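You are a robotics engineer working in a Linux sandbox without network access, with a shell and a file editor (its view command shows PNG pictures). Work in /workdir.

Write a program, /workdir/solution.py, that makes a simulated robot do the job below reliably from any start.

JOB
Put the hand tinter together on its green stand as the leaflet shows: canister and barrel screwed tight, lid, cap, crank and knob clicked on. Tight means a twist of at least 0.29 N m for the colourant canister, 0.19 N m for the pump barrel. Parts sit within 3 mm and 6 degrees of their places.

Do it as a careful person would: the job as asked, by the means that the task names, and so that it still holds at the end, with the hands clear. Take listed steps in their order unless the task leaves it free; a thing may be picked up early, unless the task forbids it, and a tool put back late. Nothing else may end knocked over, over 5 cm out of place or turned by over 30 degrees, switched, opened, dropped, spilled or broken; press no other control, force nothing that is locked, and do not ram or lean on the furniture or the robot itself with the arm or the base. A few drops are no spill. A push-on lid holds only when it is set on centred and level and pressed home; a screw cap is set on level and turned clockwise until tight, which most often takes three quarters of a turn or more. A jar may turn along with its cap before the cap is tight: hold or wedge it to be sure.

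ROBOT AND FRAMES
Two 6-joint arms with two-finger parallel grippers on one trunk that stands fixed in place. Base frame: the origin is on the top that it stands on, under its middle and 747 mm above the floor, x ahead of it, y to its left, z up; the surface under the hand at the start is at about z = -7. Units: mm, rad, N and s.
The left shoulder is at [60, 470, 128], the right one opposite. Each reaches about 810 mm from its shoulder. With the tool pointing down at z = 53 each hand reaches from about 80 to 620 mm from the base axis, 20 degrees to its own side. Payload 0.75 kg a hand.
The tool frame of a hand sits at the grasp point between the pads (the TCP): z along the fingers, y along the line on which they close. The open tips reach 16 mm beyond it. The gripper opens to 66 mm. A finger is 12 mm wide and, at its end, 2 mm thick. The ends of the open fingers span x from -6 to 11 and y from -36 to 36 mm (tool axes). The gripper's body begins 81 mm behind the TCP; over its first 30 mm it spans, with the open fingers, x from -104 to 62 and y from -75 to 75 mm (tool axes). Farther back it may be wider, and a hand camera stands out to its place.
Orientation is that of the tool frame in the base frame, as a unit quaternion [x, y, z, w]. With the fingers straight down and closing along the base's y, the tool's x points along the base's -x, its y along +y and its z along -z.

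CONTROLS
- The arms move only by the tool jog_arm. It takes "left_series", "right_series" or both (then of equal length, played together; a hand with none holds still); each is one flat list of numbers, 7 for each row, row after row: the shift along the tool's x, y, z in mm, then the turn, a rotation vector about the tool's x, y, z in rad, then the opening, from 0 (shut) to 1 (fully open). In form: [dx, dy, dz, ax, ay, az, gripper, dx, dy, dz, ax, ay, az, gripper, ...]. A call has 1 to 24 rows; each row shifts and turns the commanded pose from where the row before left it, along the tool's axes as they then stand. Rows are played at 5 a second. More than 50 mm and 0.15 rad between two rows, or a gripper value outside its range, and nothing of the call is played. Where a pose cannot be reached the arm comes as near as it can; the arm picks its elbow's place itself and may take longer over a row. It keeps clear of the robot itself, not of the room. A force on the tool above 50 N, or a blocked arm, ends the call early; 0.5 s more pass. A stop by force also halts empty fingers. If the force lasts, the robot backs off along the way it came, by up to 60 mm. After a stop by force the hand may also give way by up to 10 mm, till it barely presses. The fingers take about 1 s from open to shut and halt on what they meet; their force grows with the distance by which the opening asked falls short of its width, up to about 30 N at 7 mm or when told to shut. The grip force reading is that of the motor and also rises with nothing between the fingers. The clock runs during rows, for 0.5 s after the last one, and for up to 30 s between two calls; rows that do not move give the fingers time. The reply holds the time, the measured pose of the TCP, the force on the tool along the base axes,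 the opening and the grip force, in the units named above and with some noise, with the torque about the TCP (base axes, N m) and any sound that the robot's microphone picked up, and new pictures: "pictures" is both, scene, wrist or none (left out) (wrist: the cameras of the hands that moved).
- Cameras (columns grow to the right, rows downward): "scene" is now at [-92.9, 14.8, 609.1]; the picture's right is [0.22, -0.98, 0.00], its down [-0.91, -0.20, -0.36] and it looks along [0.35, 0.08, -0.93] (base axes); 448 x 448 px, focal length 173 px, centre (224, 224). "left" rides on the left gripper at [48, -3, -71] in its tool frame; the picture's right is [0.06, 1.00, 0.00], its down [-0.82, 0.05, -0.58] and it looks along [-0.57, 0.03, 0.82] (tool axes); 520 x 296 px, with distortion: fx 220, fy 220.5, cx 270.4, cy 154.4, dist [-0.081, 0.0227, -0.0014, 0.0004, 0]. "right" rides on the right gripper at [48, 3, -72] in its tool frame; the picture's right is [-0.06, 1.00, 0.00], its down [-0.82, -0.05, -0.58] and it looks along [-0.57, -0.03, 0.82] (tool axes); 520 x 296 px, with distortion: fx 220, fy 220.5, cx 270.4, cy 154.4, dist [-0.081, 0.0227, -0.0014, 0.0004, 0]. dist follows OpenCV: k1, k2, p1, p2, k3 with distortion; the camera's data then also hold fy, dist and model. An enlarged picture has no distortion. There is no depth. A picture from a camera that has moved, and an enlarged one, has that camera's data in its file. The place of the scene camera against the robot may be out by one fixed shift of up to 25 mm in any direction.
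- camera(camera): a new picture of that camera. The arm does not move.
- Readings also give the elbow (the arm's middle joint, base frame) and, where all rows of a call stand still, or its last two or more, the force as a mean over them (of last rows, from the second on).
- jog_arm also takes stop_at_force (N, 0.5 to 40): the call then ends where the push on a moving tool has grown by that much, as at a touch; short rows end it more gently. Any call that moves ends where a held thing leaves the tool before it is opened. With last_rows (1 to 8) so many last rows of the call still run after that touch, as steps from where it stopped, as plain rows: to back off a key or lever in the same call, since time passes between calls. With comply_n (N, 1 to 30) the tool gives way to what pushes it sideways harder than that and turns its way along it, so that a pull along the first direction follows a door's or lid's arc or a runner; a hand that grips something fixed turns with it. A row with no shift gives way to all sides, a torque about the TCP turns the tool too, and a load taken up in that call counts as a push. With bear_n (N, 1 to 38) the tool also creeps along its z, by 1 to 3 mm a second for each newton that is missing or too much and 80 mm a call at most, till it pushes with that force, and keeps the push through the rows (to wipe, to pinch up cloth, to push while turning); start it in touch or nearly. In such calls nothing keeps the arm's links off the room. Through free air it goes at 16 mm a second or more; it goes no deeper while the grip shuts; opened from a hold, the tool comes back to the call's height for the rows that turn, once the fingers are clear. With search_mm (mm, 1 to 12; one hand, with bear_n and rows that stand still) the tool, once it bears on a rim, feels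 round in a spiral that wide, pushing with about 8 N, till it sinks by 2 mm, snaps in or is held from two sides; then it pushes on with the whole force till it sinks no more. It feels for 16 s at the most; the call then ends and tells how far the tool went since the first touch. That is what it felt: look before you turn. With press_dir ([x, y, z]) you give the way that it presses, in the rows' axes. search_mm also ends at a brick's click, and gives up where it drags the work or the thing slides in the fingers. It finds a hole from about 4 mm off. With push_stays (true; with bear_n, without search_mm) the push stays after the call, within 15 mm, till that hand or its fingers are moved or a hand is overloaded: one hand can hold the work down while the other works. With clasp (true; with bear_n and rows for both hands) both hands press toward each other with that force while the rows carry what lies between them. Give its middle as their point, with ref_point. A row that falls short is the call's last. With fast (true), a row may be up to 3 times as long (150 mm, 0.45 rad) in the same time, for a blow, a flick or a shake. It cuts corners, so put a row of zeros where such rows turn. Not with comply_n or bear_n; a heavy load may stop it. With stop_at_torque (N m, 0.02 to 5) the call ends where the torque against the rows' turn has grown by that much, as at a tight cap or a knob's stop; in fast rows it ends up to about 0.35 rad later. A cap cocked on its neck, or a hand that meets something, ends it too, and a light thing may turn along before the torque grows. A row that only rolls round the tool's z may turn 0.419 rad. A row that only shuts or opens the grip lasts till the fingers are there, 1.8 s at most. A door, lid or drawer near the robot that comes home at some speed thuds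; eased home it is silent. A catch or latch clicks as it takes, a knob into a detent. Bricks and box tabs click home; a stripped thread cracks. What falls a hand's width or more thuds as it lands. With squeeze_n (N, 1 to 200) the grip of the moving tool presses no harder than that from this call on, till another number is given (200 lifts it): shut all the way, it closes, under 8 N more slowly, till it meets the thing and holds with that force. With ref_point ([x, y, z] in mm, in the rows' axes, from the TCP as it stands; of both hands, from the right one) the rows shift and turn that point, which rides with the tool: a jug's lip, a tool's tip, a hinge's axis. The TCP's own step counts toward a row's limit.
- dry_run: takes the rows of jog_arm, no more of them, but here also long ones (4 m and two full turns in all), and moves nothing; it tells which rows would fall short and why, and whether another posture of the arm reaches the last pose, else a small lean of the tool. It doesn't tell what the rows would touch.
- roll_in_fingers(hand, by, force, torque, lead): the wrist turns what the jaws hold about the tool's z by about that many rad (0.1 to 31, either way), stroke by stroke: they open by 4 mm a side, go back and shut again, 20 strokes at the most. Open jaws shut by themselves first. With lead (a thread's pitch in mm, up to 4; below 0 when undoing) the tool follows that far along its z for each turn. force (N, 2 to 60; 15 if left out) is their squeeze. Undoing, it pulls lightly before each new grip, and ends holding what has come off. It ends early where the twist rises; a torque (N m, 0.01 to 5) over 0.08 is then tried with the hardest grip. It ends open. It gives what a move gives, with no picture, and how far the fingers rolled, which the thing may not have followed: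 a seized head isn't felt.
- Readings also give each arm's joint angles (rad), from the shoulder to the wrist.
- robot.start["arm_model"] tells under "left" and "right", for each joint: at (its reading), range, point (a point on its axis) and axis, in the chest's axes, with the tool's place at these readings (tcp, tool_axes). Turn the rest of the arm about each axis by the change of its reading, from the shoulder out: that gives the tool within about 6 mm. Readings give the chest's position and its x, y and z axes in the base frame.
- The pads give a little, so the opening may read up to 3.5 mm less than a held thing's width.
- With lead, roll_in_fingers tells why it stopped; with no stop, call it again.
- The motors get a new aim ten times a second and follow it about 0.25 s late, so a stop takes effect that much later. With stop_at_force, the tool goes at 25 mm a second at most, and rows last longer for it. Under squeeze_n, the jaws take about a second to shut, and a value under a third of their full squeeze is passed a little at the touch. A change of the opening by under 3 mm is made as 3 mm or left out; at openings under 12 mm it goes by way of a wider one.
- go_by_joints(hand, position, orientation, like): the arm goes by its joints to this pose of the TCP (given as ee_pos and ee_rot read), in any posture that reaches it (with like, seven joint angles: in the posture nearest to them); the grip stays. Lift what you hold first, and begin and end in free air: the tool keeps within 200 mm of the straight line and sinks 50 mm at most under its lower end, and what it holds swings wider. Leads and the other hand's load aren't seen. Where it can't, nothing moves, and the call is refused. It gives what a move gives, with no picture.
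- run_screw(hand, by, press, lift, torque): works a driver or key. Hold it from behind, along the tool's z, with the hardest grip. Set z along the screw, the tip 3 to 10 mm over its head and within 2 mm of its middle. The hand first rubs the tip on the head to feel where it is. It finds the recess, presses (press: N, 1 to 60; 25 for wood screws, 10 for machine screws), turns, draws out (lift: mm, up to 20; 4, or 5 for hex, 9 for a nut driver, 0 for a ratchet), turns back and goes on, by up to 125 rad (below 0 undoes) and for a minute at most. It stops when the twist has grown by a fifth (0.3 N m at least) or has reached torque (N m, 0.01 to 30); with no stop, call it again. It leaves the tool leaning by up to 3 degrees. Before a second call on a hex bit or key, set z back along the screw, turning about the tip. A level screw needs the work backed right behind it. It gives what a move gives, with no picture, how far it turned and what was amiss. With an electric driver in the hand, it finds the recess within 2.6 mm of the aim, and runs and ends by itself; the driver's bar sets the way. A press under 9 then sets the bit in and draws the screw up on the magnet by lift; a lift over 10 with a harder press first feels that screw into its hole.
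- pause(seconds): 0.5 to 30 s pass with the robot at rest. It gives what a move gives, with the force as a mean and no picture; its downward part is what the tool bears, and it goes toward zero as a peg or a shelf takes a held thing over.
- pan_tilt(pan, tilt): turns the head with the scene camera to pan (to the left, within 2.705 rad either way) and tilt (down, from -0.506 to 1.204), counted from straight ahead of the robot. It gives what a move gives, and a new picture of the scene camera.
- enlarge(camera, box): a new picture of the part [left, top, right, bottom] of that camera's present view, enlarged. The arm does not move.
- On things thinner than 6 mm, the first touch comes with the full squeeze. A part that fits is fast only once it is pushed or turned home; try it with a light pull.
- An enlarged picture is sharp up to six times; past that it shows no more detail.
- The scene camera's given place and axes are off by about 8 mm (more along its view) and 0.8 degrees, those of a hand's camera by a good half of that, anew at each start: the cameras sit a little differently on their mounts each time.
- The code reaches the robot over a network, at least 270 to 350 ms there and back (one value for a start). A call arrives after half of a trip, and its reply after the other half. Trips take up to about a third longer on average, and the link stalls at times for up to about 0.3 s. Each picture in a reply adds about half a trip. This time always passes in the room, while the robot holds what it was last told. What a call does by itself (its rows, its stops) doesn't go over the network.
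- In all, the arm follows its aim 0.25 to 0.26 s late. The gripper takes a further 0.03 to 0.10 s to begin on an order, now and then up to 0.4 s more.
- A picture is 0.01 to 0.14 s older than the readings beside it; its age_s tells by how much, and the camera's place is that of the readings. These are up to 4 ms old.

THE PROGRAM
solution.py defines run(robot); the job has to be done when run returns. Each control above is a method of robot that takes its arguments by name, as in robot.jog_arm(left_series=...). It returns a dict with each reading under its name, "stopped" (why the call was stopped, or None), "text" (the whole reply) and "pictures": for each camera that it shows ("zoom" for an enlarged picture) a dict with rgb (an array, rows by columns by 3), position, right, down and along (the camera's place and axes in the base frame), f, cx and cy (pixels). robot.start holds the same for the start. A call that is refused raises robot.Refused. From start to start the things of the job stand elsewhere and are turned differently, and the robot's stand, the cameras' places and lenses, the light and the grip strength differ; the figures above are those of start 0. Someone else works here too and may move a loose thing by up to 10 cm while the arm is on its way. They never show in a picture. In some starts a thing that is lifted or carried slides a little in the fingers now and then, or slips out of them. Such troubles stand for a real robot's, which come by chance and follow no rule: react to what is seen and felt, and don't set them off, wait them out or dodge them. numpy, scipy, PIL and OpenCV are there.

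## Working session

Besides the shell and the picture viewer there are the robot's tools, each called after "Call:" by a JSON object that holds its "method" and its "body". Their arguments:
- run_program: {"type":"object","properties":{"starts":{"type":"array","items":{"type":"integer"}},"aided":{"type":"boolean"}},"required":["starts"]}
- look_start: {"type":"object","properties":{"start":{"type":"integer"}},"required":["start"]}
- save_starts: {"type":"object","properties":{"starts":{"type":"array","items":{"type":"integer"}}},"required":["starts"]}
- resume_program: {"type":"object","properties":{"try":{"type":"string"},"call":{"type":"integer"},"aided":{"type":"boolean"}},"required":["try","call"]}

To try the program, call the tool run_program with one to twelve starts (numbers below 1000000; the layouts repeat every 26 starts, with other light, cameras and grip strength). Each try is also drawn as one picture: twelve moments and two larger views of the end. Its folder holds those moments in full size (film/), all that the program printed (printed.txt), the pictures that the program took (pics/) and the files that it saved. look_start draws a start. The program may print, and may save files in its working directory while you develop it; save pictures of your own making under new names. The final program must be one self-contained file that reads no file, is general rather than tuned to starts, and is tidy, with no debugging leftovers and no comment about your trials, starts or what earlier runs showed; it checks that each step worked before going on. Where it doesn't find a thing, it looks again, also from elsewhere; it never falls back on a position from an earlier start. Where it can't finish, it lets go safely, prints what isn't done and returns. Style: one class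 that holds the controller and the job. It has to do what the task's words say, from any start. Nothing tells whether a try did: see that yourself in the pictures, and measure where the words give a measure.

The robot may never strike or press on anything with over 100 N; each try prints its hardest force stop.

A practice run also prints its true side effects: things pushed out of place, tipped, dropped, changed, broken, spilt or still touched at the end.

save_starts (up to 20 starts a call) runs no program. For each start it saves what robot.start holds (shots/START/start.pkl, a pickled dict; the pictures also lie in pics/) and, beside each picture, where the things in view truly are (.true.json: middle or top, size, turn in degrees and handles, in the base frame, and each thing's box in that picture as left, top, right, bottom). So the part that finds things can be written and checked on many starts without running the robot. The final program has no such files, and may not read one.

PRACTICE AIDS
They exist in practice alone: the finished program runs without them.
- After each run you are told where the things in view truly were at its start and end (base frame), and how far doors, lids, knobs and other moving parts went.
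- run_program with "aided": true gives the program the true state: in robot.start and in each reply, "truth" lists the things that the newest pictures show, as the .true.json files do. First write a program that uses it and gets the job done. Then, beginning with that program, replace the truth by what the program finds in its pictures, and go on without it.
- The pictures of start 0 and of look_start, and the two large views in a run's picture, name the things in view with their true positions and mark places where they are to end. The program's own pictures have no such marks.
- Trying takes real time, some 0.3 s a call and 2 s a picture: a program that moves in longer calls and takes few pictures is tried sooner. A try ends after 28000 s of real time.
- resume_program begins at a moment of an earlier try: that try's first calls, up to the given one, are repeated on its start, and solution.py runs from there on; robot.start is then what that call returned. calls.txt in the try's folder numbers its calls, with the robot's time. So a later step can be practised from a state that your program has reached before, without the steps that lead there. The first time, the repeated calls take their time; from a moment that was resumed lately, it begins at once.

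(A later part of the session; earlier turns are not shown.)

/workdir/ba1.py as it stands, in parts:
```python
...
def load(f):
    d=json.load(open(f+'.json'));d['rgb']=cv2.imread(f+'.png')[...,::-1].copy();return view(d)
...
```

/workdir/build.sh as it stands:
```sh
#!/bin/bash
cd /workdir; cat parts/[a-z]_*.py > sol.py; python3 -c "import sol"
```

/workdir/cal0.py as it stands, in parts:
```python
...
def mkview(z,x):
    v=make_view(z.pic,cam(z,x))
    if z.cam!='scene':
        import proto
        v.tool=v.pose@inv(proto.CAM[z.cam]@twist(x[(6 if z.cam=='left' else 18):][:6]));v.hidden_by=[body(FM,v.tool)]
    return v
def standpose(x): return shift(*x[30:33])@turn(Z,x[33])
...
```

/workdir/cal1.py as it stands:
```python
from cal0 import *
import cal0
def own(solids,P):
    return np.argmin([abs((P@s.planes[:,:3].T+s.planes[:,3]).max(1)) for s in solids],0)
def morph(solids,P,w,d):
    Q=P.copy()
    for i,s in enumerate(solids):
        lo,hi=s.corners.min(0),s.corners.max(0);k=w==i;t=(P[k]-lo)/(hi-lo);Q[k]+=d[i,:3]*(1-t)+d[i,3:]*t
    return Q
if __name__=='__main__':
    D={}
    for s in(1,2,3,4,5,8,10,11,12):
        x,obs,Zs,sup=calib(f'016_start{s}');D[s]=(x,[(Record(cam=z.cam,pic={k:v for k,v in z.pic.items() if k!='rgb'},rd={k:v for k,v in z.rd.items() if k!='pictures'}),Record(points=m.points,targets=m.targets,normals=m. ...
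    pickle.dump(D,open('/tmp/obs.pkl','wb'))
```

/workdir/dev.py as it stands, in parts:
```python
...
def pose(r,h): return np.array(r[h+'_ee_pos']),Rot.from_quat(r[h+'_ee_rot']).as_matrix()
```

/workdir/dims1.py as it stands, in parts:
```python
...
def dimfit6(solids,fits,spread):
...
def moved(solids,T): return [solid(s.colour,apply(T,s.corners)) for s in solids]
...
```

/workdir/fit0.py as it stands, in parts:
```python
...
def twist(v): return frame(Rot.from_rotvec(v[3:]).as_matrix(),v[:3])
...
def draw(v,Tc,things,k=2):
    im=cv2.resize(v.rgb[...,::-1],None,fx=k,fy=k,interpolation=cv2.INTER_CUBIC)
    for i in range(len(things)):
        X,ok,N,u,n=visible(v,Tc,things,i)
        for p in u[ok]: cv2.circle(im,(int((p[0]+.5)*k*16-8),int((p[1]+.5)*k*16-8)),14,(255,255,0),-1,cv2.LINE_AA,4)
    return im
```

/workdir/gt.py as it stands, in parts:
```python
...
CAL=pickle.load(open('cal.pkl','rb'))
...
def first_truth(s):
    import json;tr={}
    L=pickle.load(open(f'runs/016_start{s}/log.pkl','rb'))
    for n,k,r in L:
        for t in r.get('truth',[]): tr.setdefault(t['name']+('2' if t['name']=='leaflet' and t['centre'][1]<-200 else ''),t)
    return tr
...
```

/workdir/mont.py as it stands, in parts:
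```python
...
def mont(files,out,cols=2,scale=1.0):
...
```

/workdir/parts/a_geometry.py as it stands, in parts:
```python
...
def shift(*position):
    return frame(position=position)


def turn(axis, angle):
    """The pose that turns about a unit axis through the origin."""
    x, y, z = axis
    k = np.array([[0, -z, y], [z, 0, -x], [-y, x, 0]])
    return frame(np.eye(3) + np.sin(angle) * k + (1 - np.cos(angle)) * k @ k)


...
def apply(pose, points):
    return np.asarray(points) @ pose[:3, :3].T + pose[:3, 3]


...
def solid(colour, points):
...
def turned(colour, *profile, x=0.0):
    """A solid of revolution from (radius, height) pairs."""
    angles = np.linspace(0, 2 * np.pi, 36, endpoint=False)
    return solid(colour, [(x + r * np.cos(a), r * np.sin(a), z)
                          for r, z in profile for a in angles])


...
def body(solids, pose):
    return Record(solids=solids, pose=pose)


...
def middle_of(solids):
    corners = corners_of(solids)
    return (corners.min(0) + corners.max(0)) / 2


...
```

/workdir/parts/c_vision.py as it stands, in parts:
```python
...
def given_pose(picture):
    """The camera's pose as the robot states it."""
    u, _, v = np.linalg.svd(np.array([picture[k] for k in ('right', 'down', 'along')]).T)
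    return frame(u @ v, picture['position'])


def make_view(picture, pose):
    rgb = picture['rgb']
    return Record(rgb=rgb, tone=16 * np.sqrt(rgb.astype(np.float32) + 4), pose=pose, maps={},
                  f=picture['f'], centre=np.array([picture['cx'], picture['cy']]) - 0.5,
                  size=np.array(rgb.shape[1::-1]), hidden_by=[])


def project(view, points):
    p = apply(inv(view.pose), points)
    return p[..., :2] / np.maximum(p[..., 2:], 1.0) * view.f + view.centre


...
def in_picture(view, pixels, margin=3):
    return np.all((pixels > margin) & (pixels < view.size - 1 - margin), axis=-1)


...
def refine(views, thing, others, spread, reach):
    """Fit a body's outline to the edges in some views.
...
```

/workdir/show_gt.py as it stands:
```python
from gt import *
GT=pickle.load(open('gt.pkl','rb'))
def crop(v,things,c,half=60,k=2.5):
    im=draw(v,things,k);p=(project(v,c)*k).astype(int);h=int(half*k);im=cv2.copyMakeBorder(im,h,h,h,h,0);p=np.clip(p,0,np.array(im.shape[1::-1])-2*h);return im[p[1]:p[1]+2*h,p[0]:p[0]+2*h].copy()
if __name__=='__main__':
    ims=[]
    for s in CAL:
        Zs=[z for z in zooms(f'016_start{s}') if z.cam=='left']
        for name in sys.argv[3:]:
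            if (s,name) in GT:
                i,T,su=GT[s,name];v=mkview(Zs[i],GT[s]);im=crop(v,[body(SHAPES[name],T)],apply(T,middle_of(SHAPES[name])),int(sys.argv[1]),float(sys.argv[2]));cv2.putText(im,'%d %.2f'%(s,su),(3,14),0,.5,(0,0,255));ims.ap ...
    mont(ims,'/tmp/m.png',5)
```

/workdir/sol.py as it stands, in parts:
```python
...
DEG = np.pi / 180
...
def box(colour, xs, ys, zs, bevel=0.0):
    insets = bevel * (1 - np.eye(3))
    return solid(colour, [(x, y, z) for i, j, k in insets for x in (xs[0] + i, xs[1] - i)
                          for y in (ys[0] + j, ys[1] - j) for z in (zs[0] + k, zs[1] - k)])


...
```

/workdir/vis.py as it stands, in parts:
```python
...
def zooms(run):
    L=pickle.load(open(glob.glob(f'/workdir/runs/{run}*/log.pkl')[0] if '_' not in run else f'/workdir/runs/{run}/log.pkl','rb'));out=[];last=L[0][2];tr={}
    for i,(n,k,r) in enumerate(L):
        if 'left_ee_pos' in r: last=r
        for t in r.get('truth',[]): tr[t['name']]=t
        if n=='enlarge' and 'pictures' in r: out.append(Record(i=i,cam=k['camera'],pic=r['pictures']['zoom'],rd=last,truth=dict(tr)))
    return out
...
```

View /tmp/m.png

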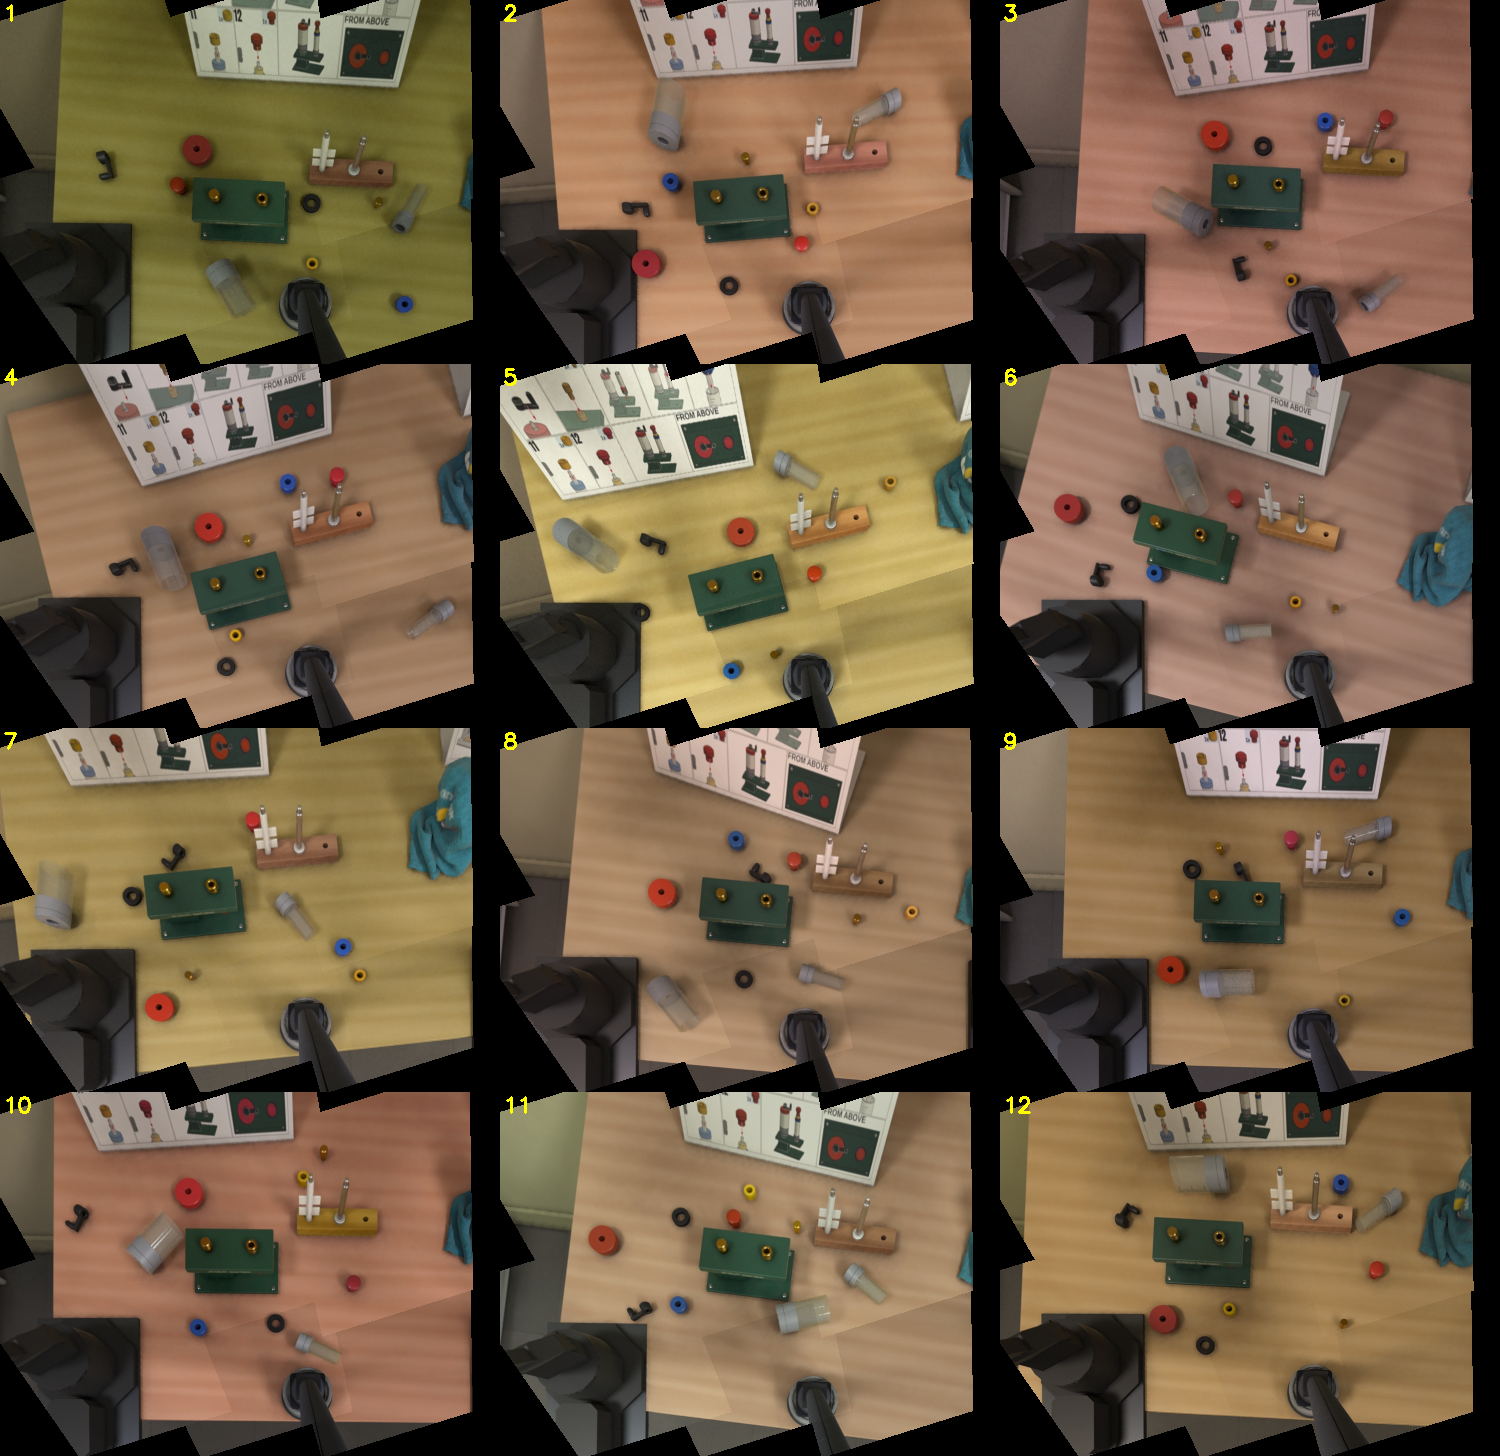

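```bash
cd /workdir && cat > /tmp/a.py <<'E'
import sys;sys.path.insert(0,'/workdir')
import os;os.chdir('/workdir')
from show_gt import *
# wrist views that show the pole foot / leaflet / arm base
c=[]
for s in CAL:
    for i,z in enumerate(zooms(f'016_start{s}')):
        if z.cam=='scene': continue
        v=mkview(z,GT[s]);p=project(v,np.array([[0,0,0],[0,0,100.]]))
        if in_picture(v,p,20).all(): c.append((norm(v.pose[:2,3])/v.pose[2,3],s,i,v))
c.sort(key=lambda a:-a[0]);print([(round(a[0],2),a[1],a[2]) for a in c])
POLE=[turned('a',(55,0),(55,10)),box('b',(-35,35),(-35,35),(10,45)),turned('c',(22,45),(22,200))]
mont([draw(a[3],[body(POLE,np.eye(4))],1.4) for a in c[:6]],'/tmp/m.png',2)
E
python3 /tmp/a.py
```

```text
[]Traceback (most recent call last):
  File "/tmp/a.py", line 13, in <module>
    mont([draw(a[3],[body(POLE,np.eye(4))],1.4) for a in c[:6]],'/tmp/m.png',2)
    ~~~~^^^^^^^^^^^^^^^^^^^^^^^^^^^^^^^^^^^^^^^^^^^^^^^^^^^^^^^^^^^^^^^^^^^^^^^
  File "/workdir/mont.py", line 5, in mont
    h=max(i.shape[0] for i in ims);w=max(i.shape[1] for i in ims)
ValueError: max() iterable argument is empty
```

View /tmp/m.png

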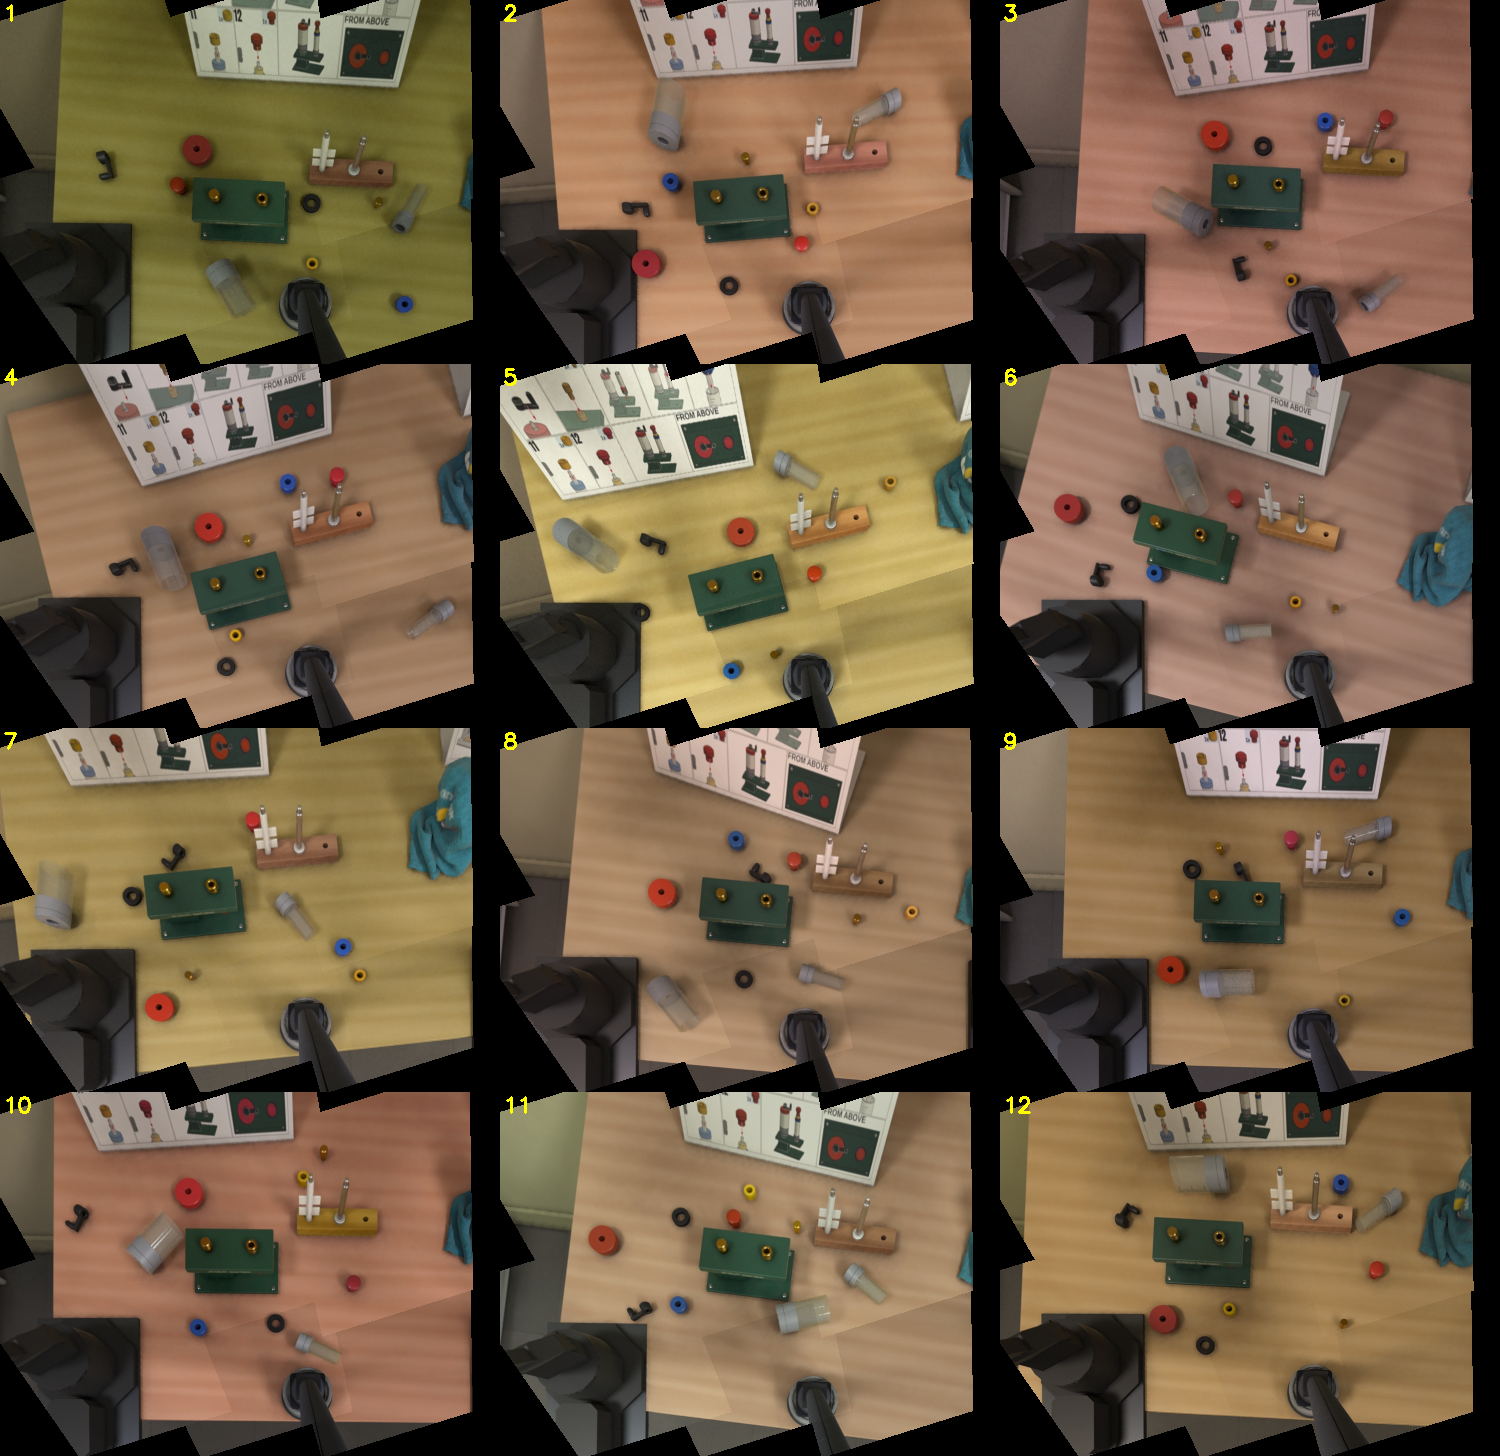

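```bash
cd /workdir && rm /tmp/m.png; sed -i 's/\[0,0,100.\]/[0,0,40.]/; s/in_picture(v,p,20)/in_picture(v,p,0)/' /tmp/a.py && python3 /tmp/a.py
```

```text
[(np.float64(2.3), 10, 12), (np.float64(2.17), 11, 12), (np.float64(2.12), 8, 12), (np.float64(1.92), 1, 12), (np.float64(1.92), 3, 12), (np.float64(1.88), 2, 12), (np.float64(1.85), 5, 12), (np.float64(1.81), 4, 12), (np.float64(1.36), 3, 17), (np.float64(1.32), 4, 10), (np.float64(0.97), 1, 7), (np.float64(0.96), 2, 7), (np.float64(0.93), 3, 7), (np.float64(0.92), 4, 8), (np.float64(0.91), 4, 7), (np.float64(0.68), 4, 11)]
```

View /tmp/m.png

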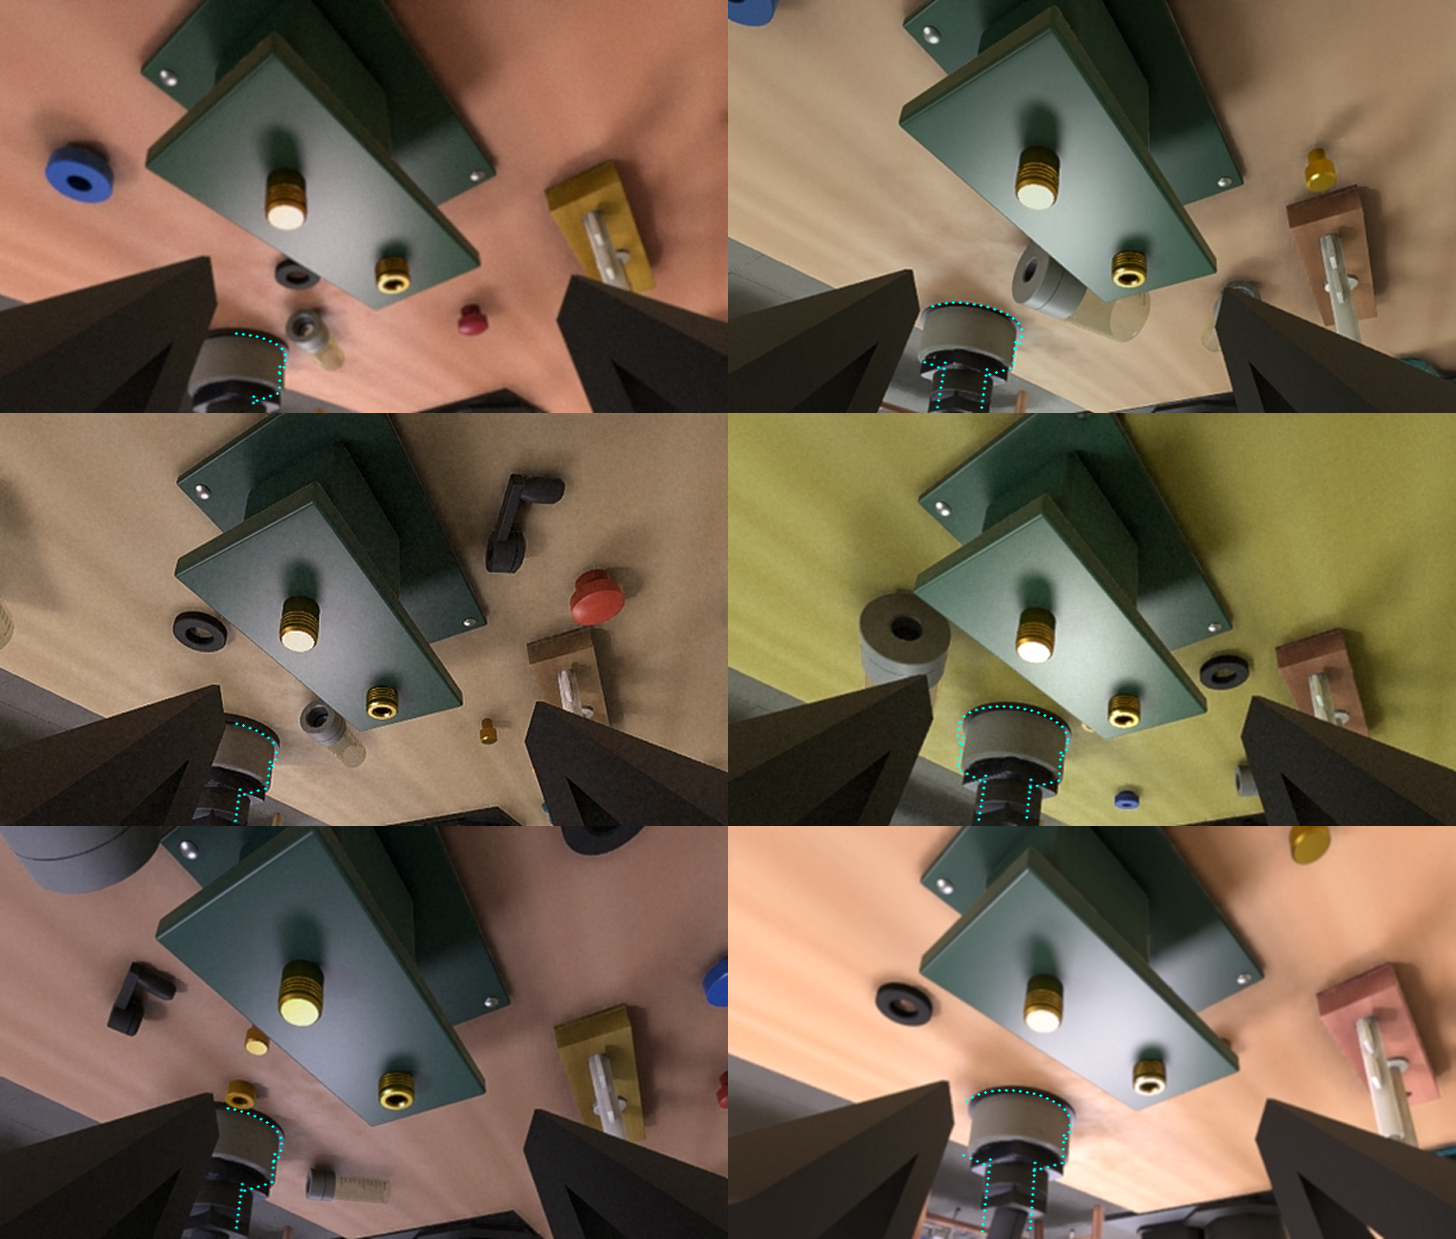

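```bash
cd /workdir && rm /tmp/m.png; cat > parts/b_models.py <<'E'

# ---------------------------------------------------------------- the things

# The stand's frame: on the table under the middle of the top plate, x toward the pump.
CANISTER_X, PUMP_X, DECK = -40.0, 45.0, 70.0
STAND = [box('green', (-90, 90), (-50, 60), (0, 6), 1.2), box('green', (-69.5, -5), (-20, 30), (3, 61), 1.5),
         box('green', (-85, 85), (-40, 40), (58, DECK), 1.5),
         turned('brass', (9, DECK), (9, 89.6), (8, 90.6), x=CANISTER_X),
         turned('brass', (9, DECK), (9, 80.5), (8, 81.5), x=PUMP_X)]
LEAFLET = [solid('white', [(x, y, z) for x, z in ((0, 0), (193, 0), (96, 265)) for y in (-210, 210)])]

SHAPES = {
    'seal': [turned('black', (18, 0), (19, 1), (19, 7), (18, 8))],
    'canister': [turned('grey', (27, 0), (28, 1), (28, 35)), turned('clear', (28, 35), (28, 105))],
    'paddle': [turned('white', (4.5, 0), (6, 1.5), (6, 103)), turned('steel', (4, 103), (4, 112), (3, 113)),
               box('white', (-21, 21), (-1.5, 1.5), (27, 44)), box('white', (-21, 21), (-1.5, 1.5), (51.5, 68.5))],
    'lid': [turned('red', (23, 0), (24.5, 1.5), (24.5, 7)), turned('red', (28, 7), (29, 8), (29, 16), (28, 17))],
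    'crank': [turned('black', (11, 0), (11, 15), (9, 17)), box('black', (0, 40), (-6, 6), (0, 5)),
              turned('black', (4.5, 5), (6, 12), (6, 23), (4, 27), x=35)],
    'valve': [turned('brass', (3.5, 0), (5, 1.5), (5, 13)), turned('brass', (8, 13), (8, 22.5), (6.5, 24))],
    'barrel': [turned('grey', (17, 0), (18, 1), (18, 30)), turned('clear', (15, 30), (15, 95))],
    'plunger': [turned('white', (10.5, 0), (11.5, 1), (11.5, 14)), turned('steel', (6, 14), (6, 96)),
                turned('steel', (4, 96), (4, 105), (3, 106))],
    'cap': [turned('blue', (10, 0), (11.5, 1.5), (11.5, 7)), turned('blue', (16, 7), (17, 8), (17, 16.3), (16, 17.3))],
    'collar': [turned('yellow', (11, 0), (12, 1), (12, 13), (11, 14))],
    'knob': [turned('red', (9, 0), (10, 1), (10, 12)), turned('red', (10, 12), (15, 15), (15, 23), (11, 26))],
}
E
./build.sh; cat > /tmp/a.py <<'E'
import sys;sys.path.insert(0,'/workdir')
import os;os.chdir('/workdir')
from dims1 import *
R=[box('wood',(-90,90),(-20,20),(0,20),1)]+moved(SHAPES['paddle'],shift(-65,0,4))+moved(SHAPES['plunger'],shift(0,0,4))
fits={'r':[],'canister':[],'barrel':[]};ims=[]
for s in CAL:
    Zs=zooms(f'016_start{s}');tr=first_truth(s);t=tr['pump plunger'];T=shift(*t['centre'][:2],GT[s][32])@turn(Z,t['yaw']*DEG)
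    for z in Zs:
        if z.cam=='right': continue
        v=mkview(z,GT[s]);f=refine([v],body(R,T),[body(STAND,standpose(GT[s]))],[5,5,3,.01,.01,.03],5)
        if f.shown>.7 and f.support>.55: fits['r'].append(f)
        for n in('canister','barrel'):
            if (s,n) in GT:
                f=refine([v],body(SHAPES[n],GT[s,n][1]),[body(STAND,standpose(GT[s]))],[5,5,2,.01,.01,.1],5)
                if f.shown>.7 and f.support>.5: fits[n].append(f)
    t=tr['leaflet'];T=shift(*t['centre'][:2],GT[s][32])@turn(Z,(t['yaw']+90)*DEG)@shift(-96.5,0,0)
    if s in(4,8,11):
        p=pickle.load(open(f'runs/016_start{s}/log.pkl','rb'))[0][2]['pictures']['scene'];v=make_view(p,given_pose(p)@twist(GT[s][24:30]))
        B=[box('k',(-102,102),(-102,102),(0,20)),turned('j',(75,20),(75,75)),box('i',(-30,30),(-55,55),(75,160))]
        ims.append(draw(v,[body(LEAFLET,T),body(B,shift(60,470,0)),body(B,shift(60,-470,0))],2)[:760])
print({k:len(f) for k,f in fits.items()});print(dimfit6(R,fits['r'],[10,10,2,.01,.01,.1]))
for n in('canister','barrel'): print(n,dimfit6(SHAPES[n],fits[n],[10,10,2,.02,.02,.1]))
mont(ims[:2],'/tmp/m.png',2)
ims=[]
for k in fits:
    for f in sorted(fits[k],key=lambda f:-f.matches[0].scale*f.support)[:4]:
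        h=(110 if k=='r' else 70)*f.matches[0].scale;ims.append(crop(f.matches[0].view,[f],apply(f.pose,middle_of(f.solids)),h,170/h))
mont(ims,'/tmp/n.png',4)
E
python3 /tmp/a.py; grep -n "def morph" -A8 cal1.py
```

```text
{'r': 18, 'canister': 25, 'barrel': 10}
[[ 0.1  0.1 -0.1 -0.   0.3  0. ]
 [-0.1 -0.1 -0.   0.  -0.1 -0.2]
 [ 0.1  0.1  0.   0.1 -0.  -0.1]
 [-0.   0.1 -0.3 -0.1 -0.3  0.2]
 [ 0.1  0.1  0.1 -0.1 -0.2  0.6]
 [-0.2 -0.2  0.   0.1 -0.1  0. ]
 [ 0.1  0.2  0.  -0.   0.  -0.2]
 [-0.   0.1 -0.   0.1  0.1 -0.2]]
canister [[-0.1 -0.1  0.1  0.3  0.1  0. ]
 [ 0.1  0.   0.  -0.1 -0.  -0. ]]
barrel [[-0.3 -0.   0.  -0.  -0.1  0. ]
 [ 0.3  0.1  0.  -0.2  0.  -0.1]]
5:def morph(solids,P,w,d):
6-    Q=P.copy()
7-    for i,s in enumerate(solids):
8-        lo,hi=s.corners.min(0),s.corners.max(0);k=w==i;t=(P[k]-lo)/(hi-lo);Q[k]+=d[i,:3]*(1-t)+d[i,3:]*t
9-    return Q
10-if __name__=='__main__':
11-    D={}
12-    for s in(1,2,3,4,5,8,10,11,12):
13-        x,obs,Zs,sup=calib(f'016_start{s}');D[s]=(x,[(Record(cam=z.cam,pic={k:v for k,v in z.pic.items() if k!='rgb'},rd={k:v for k,v in z.rd.items() if k!='pictures'}),Record(points=m.points,targets=m.targets,normals=m.normals,weight=m.weight,view=Record(f=m.view.f,centre=m.view.centre,pose=m.view.pose),error=m.error)) for z,m in obs],Zs[-1].truth['canister seal']['foot_top_z'][0])
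```

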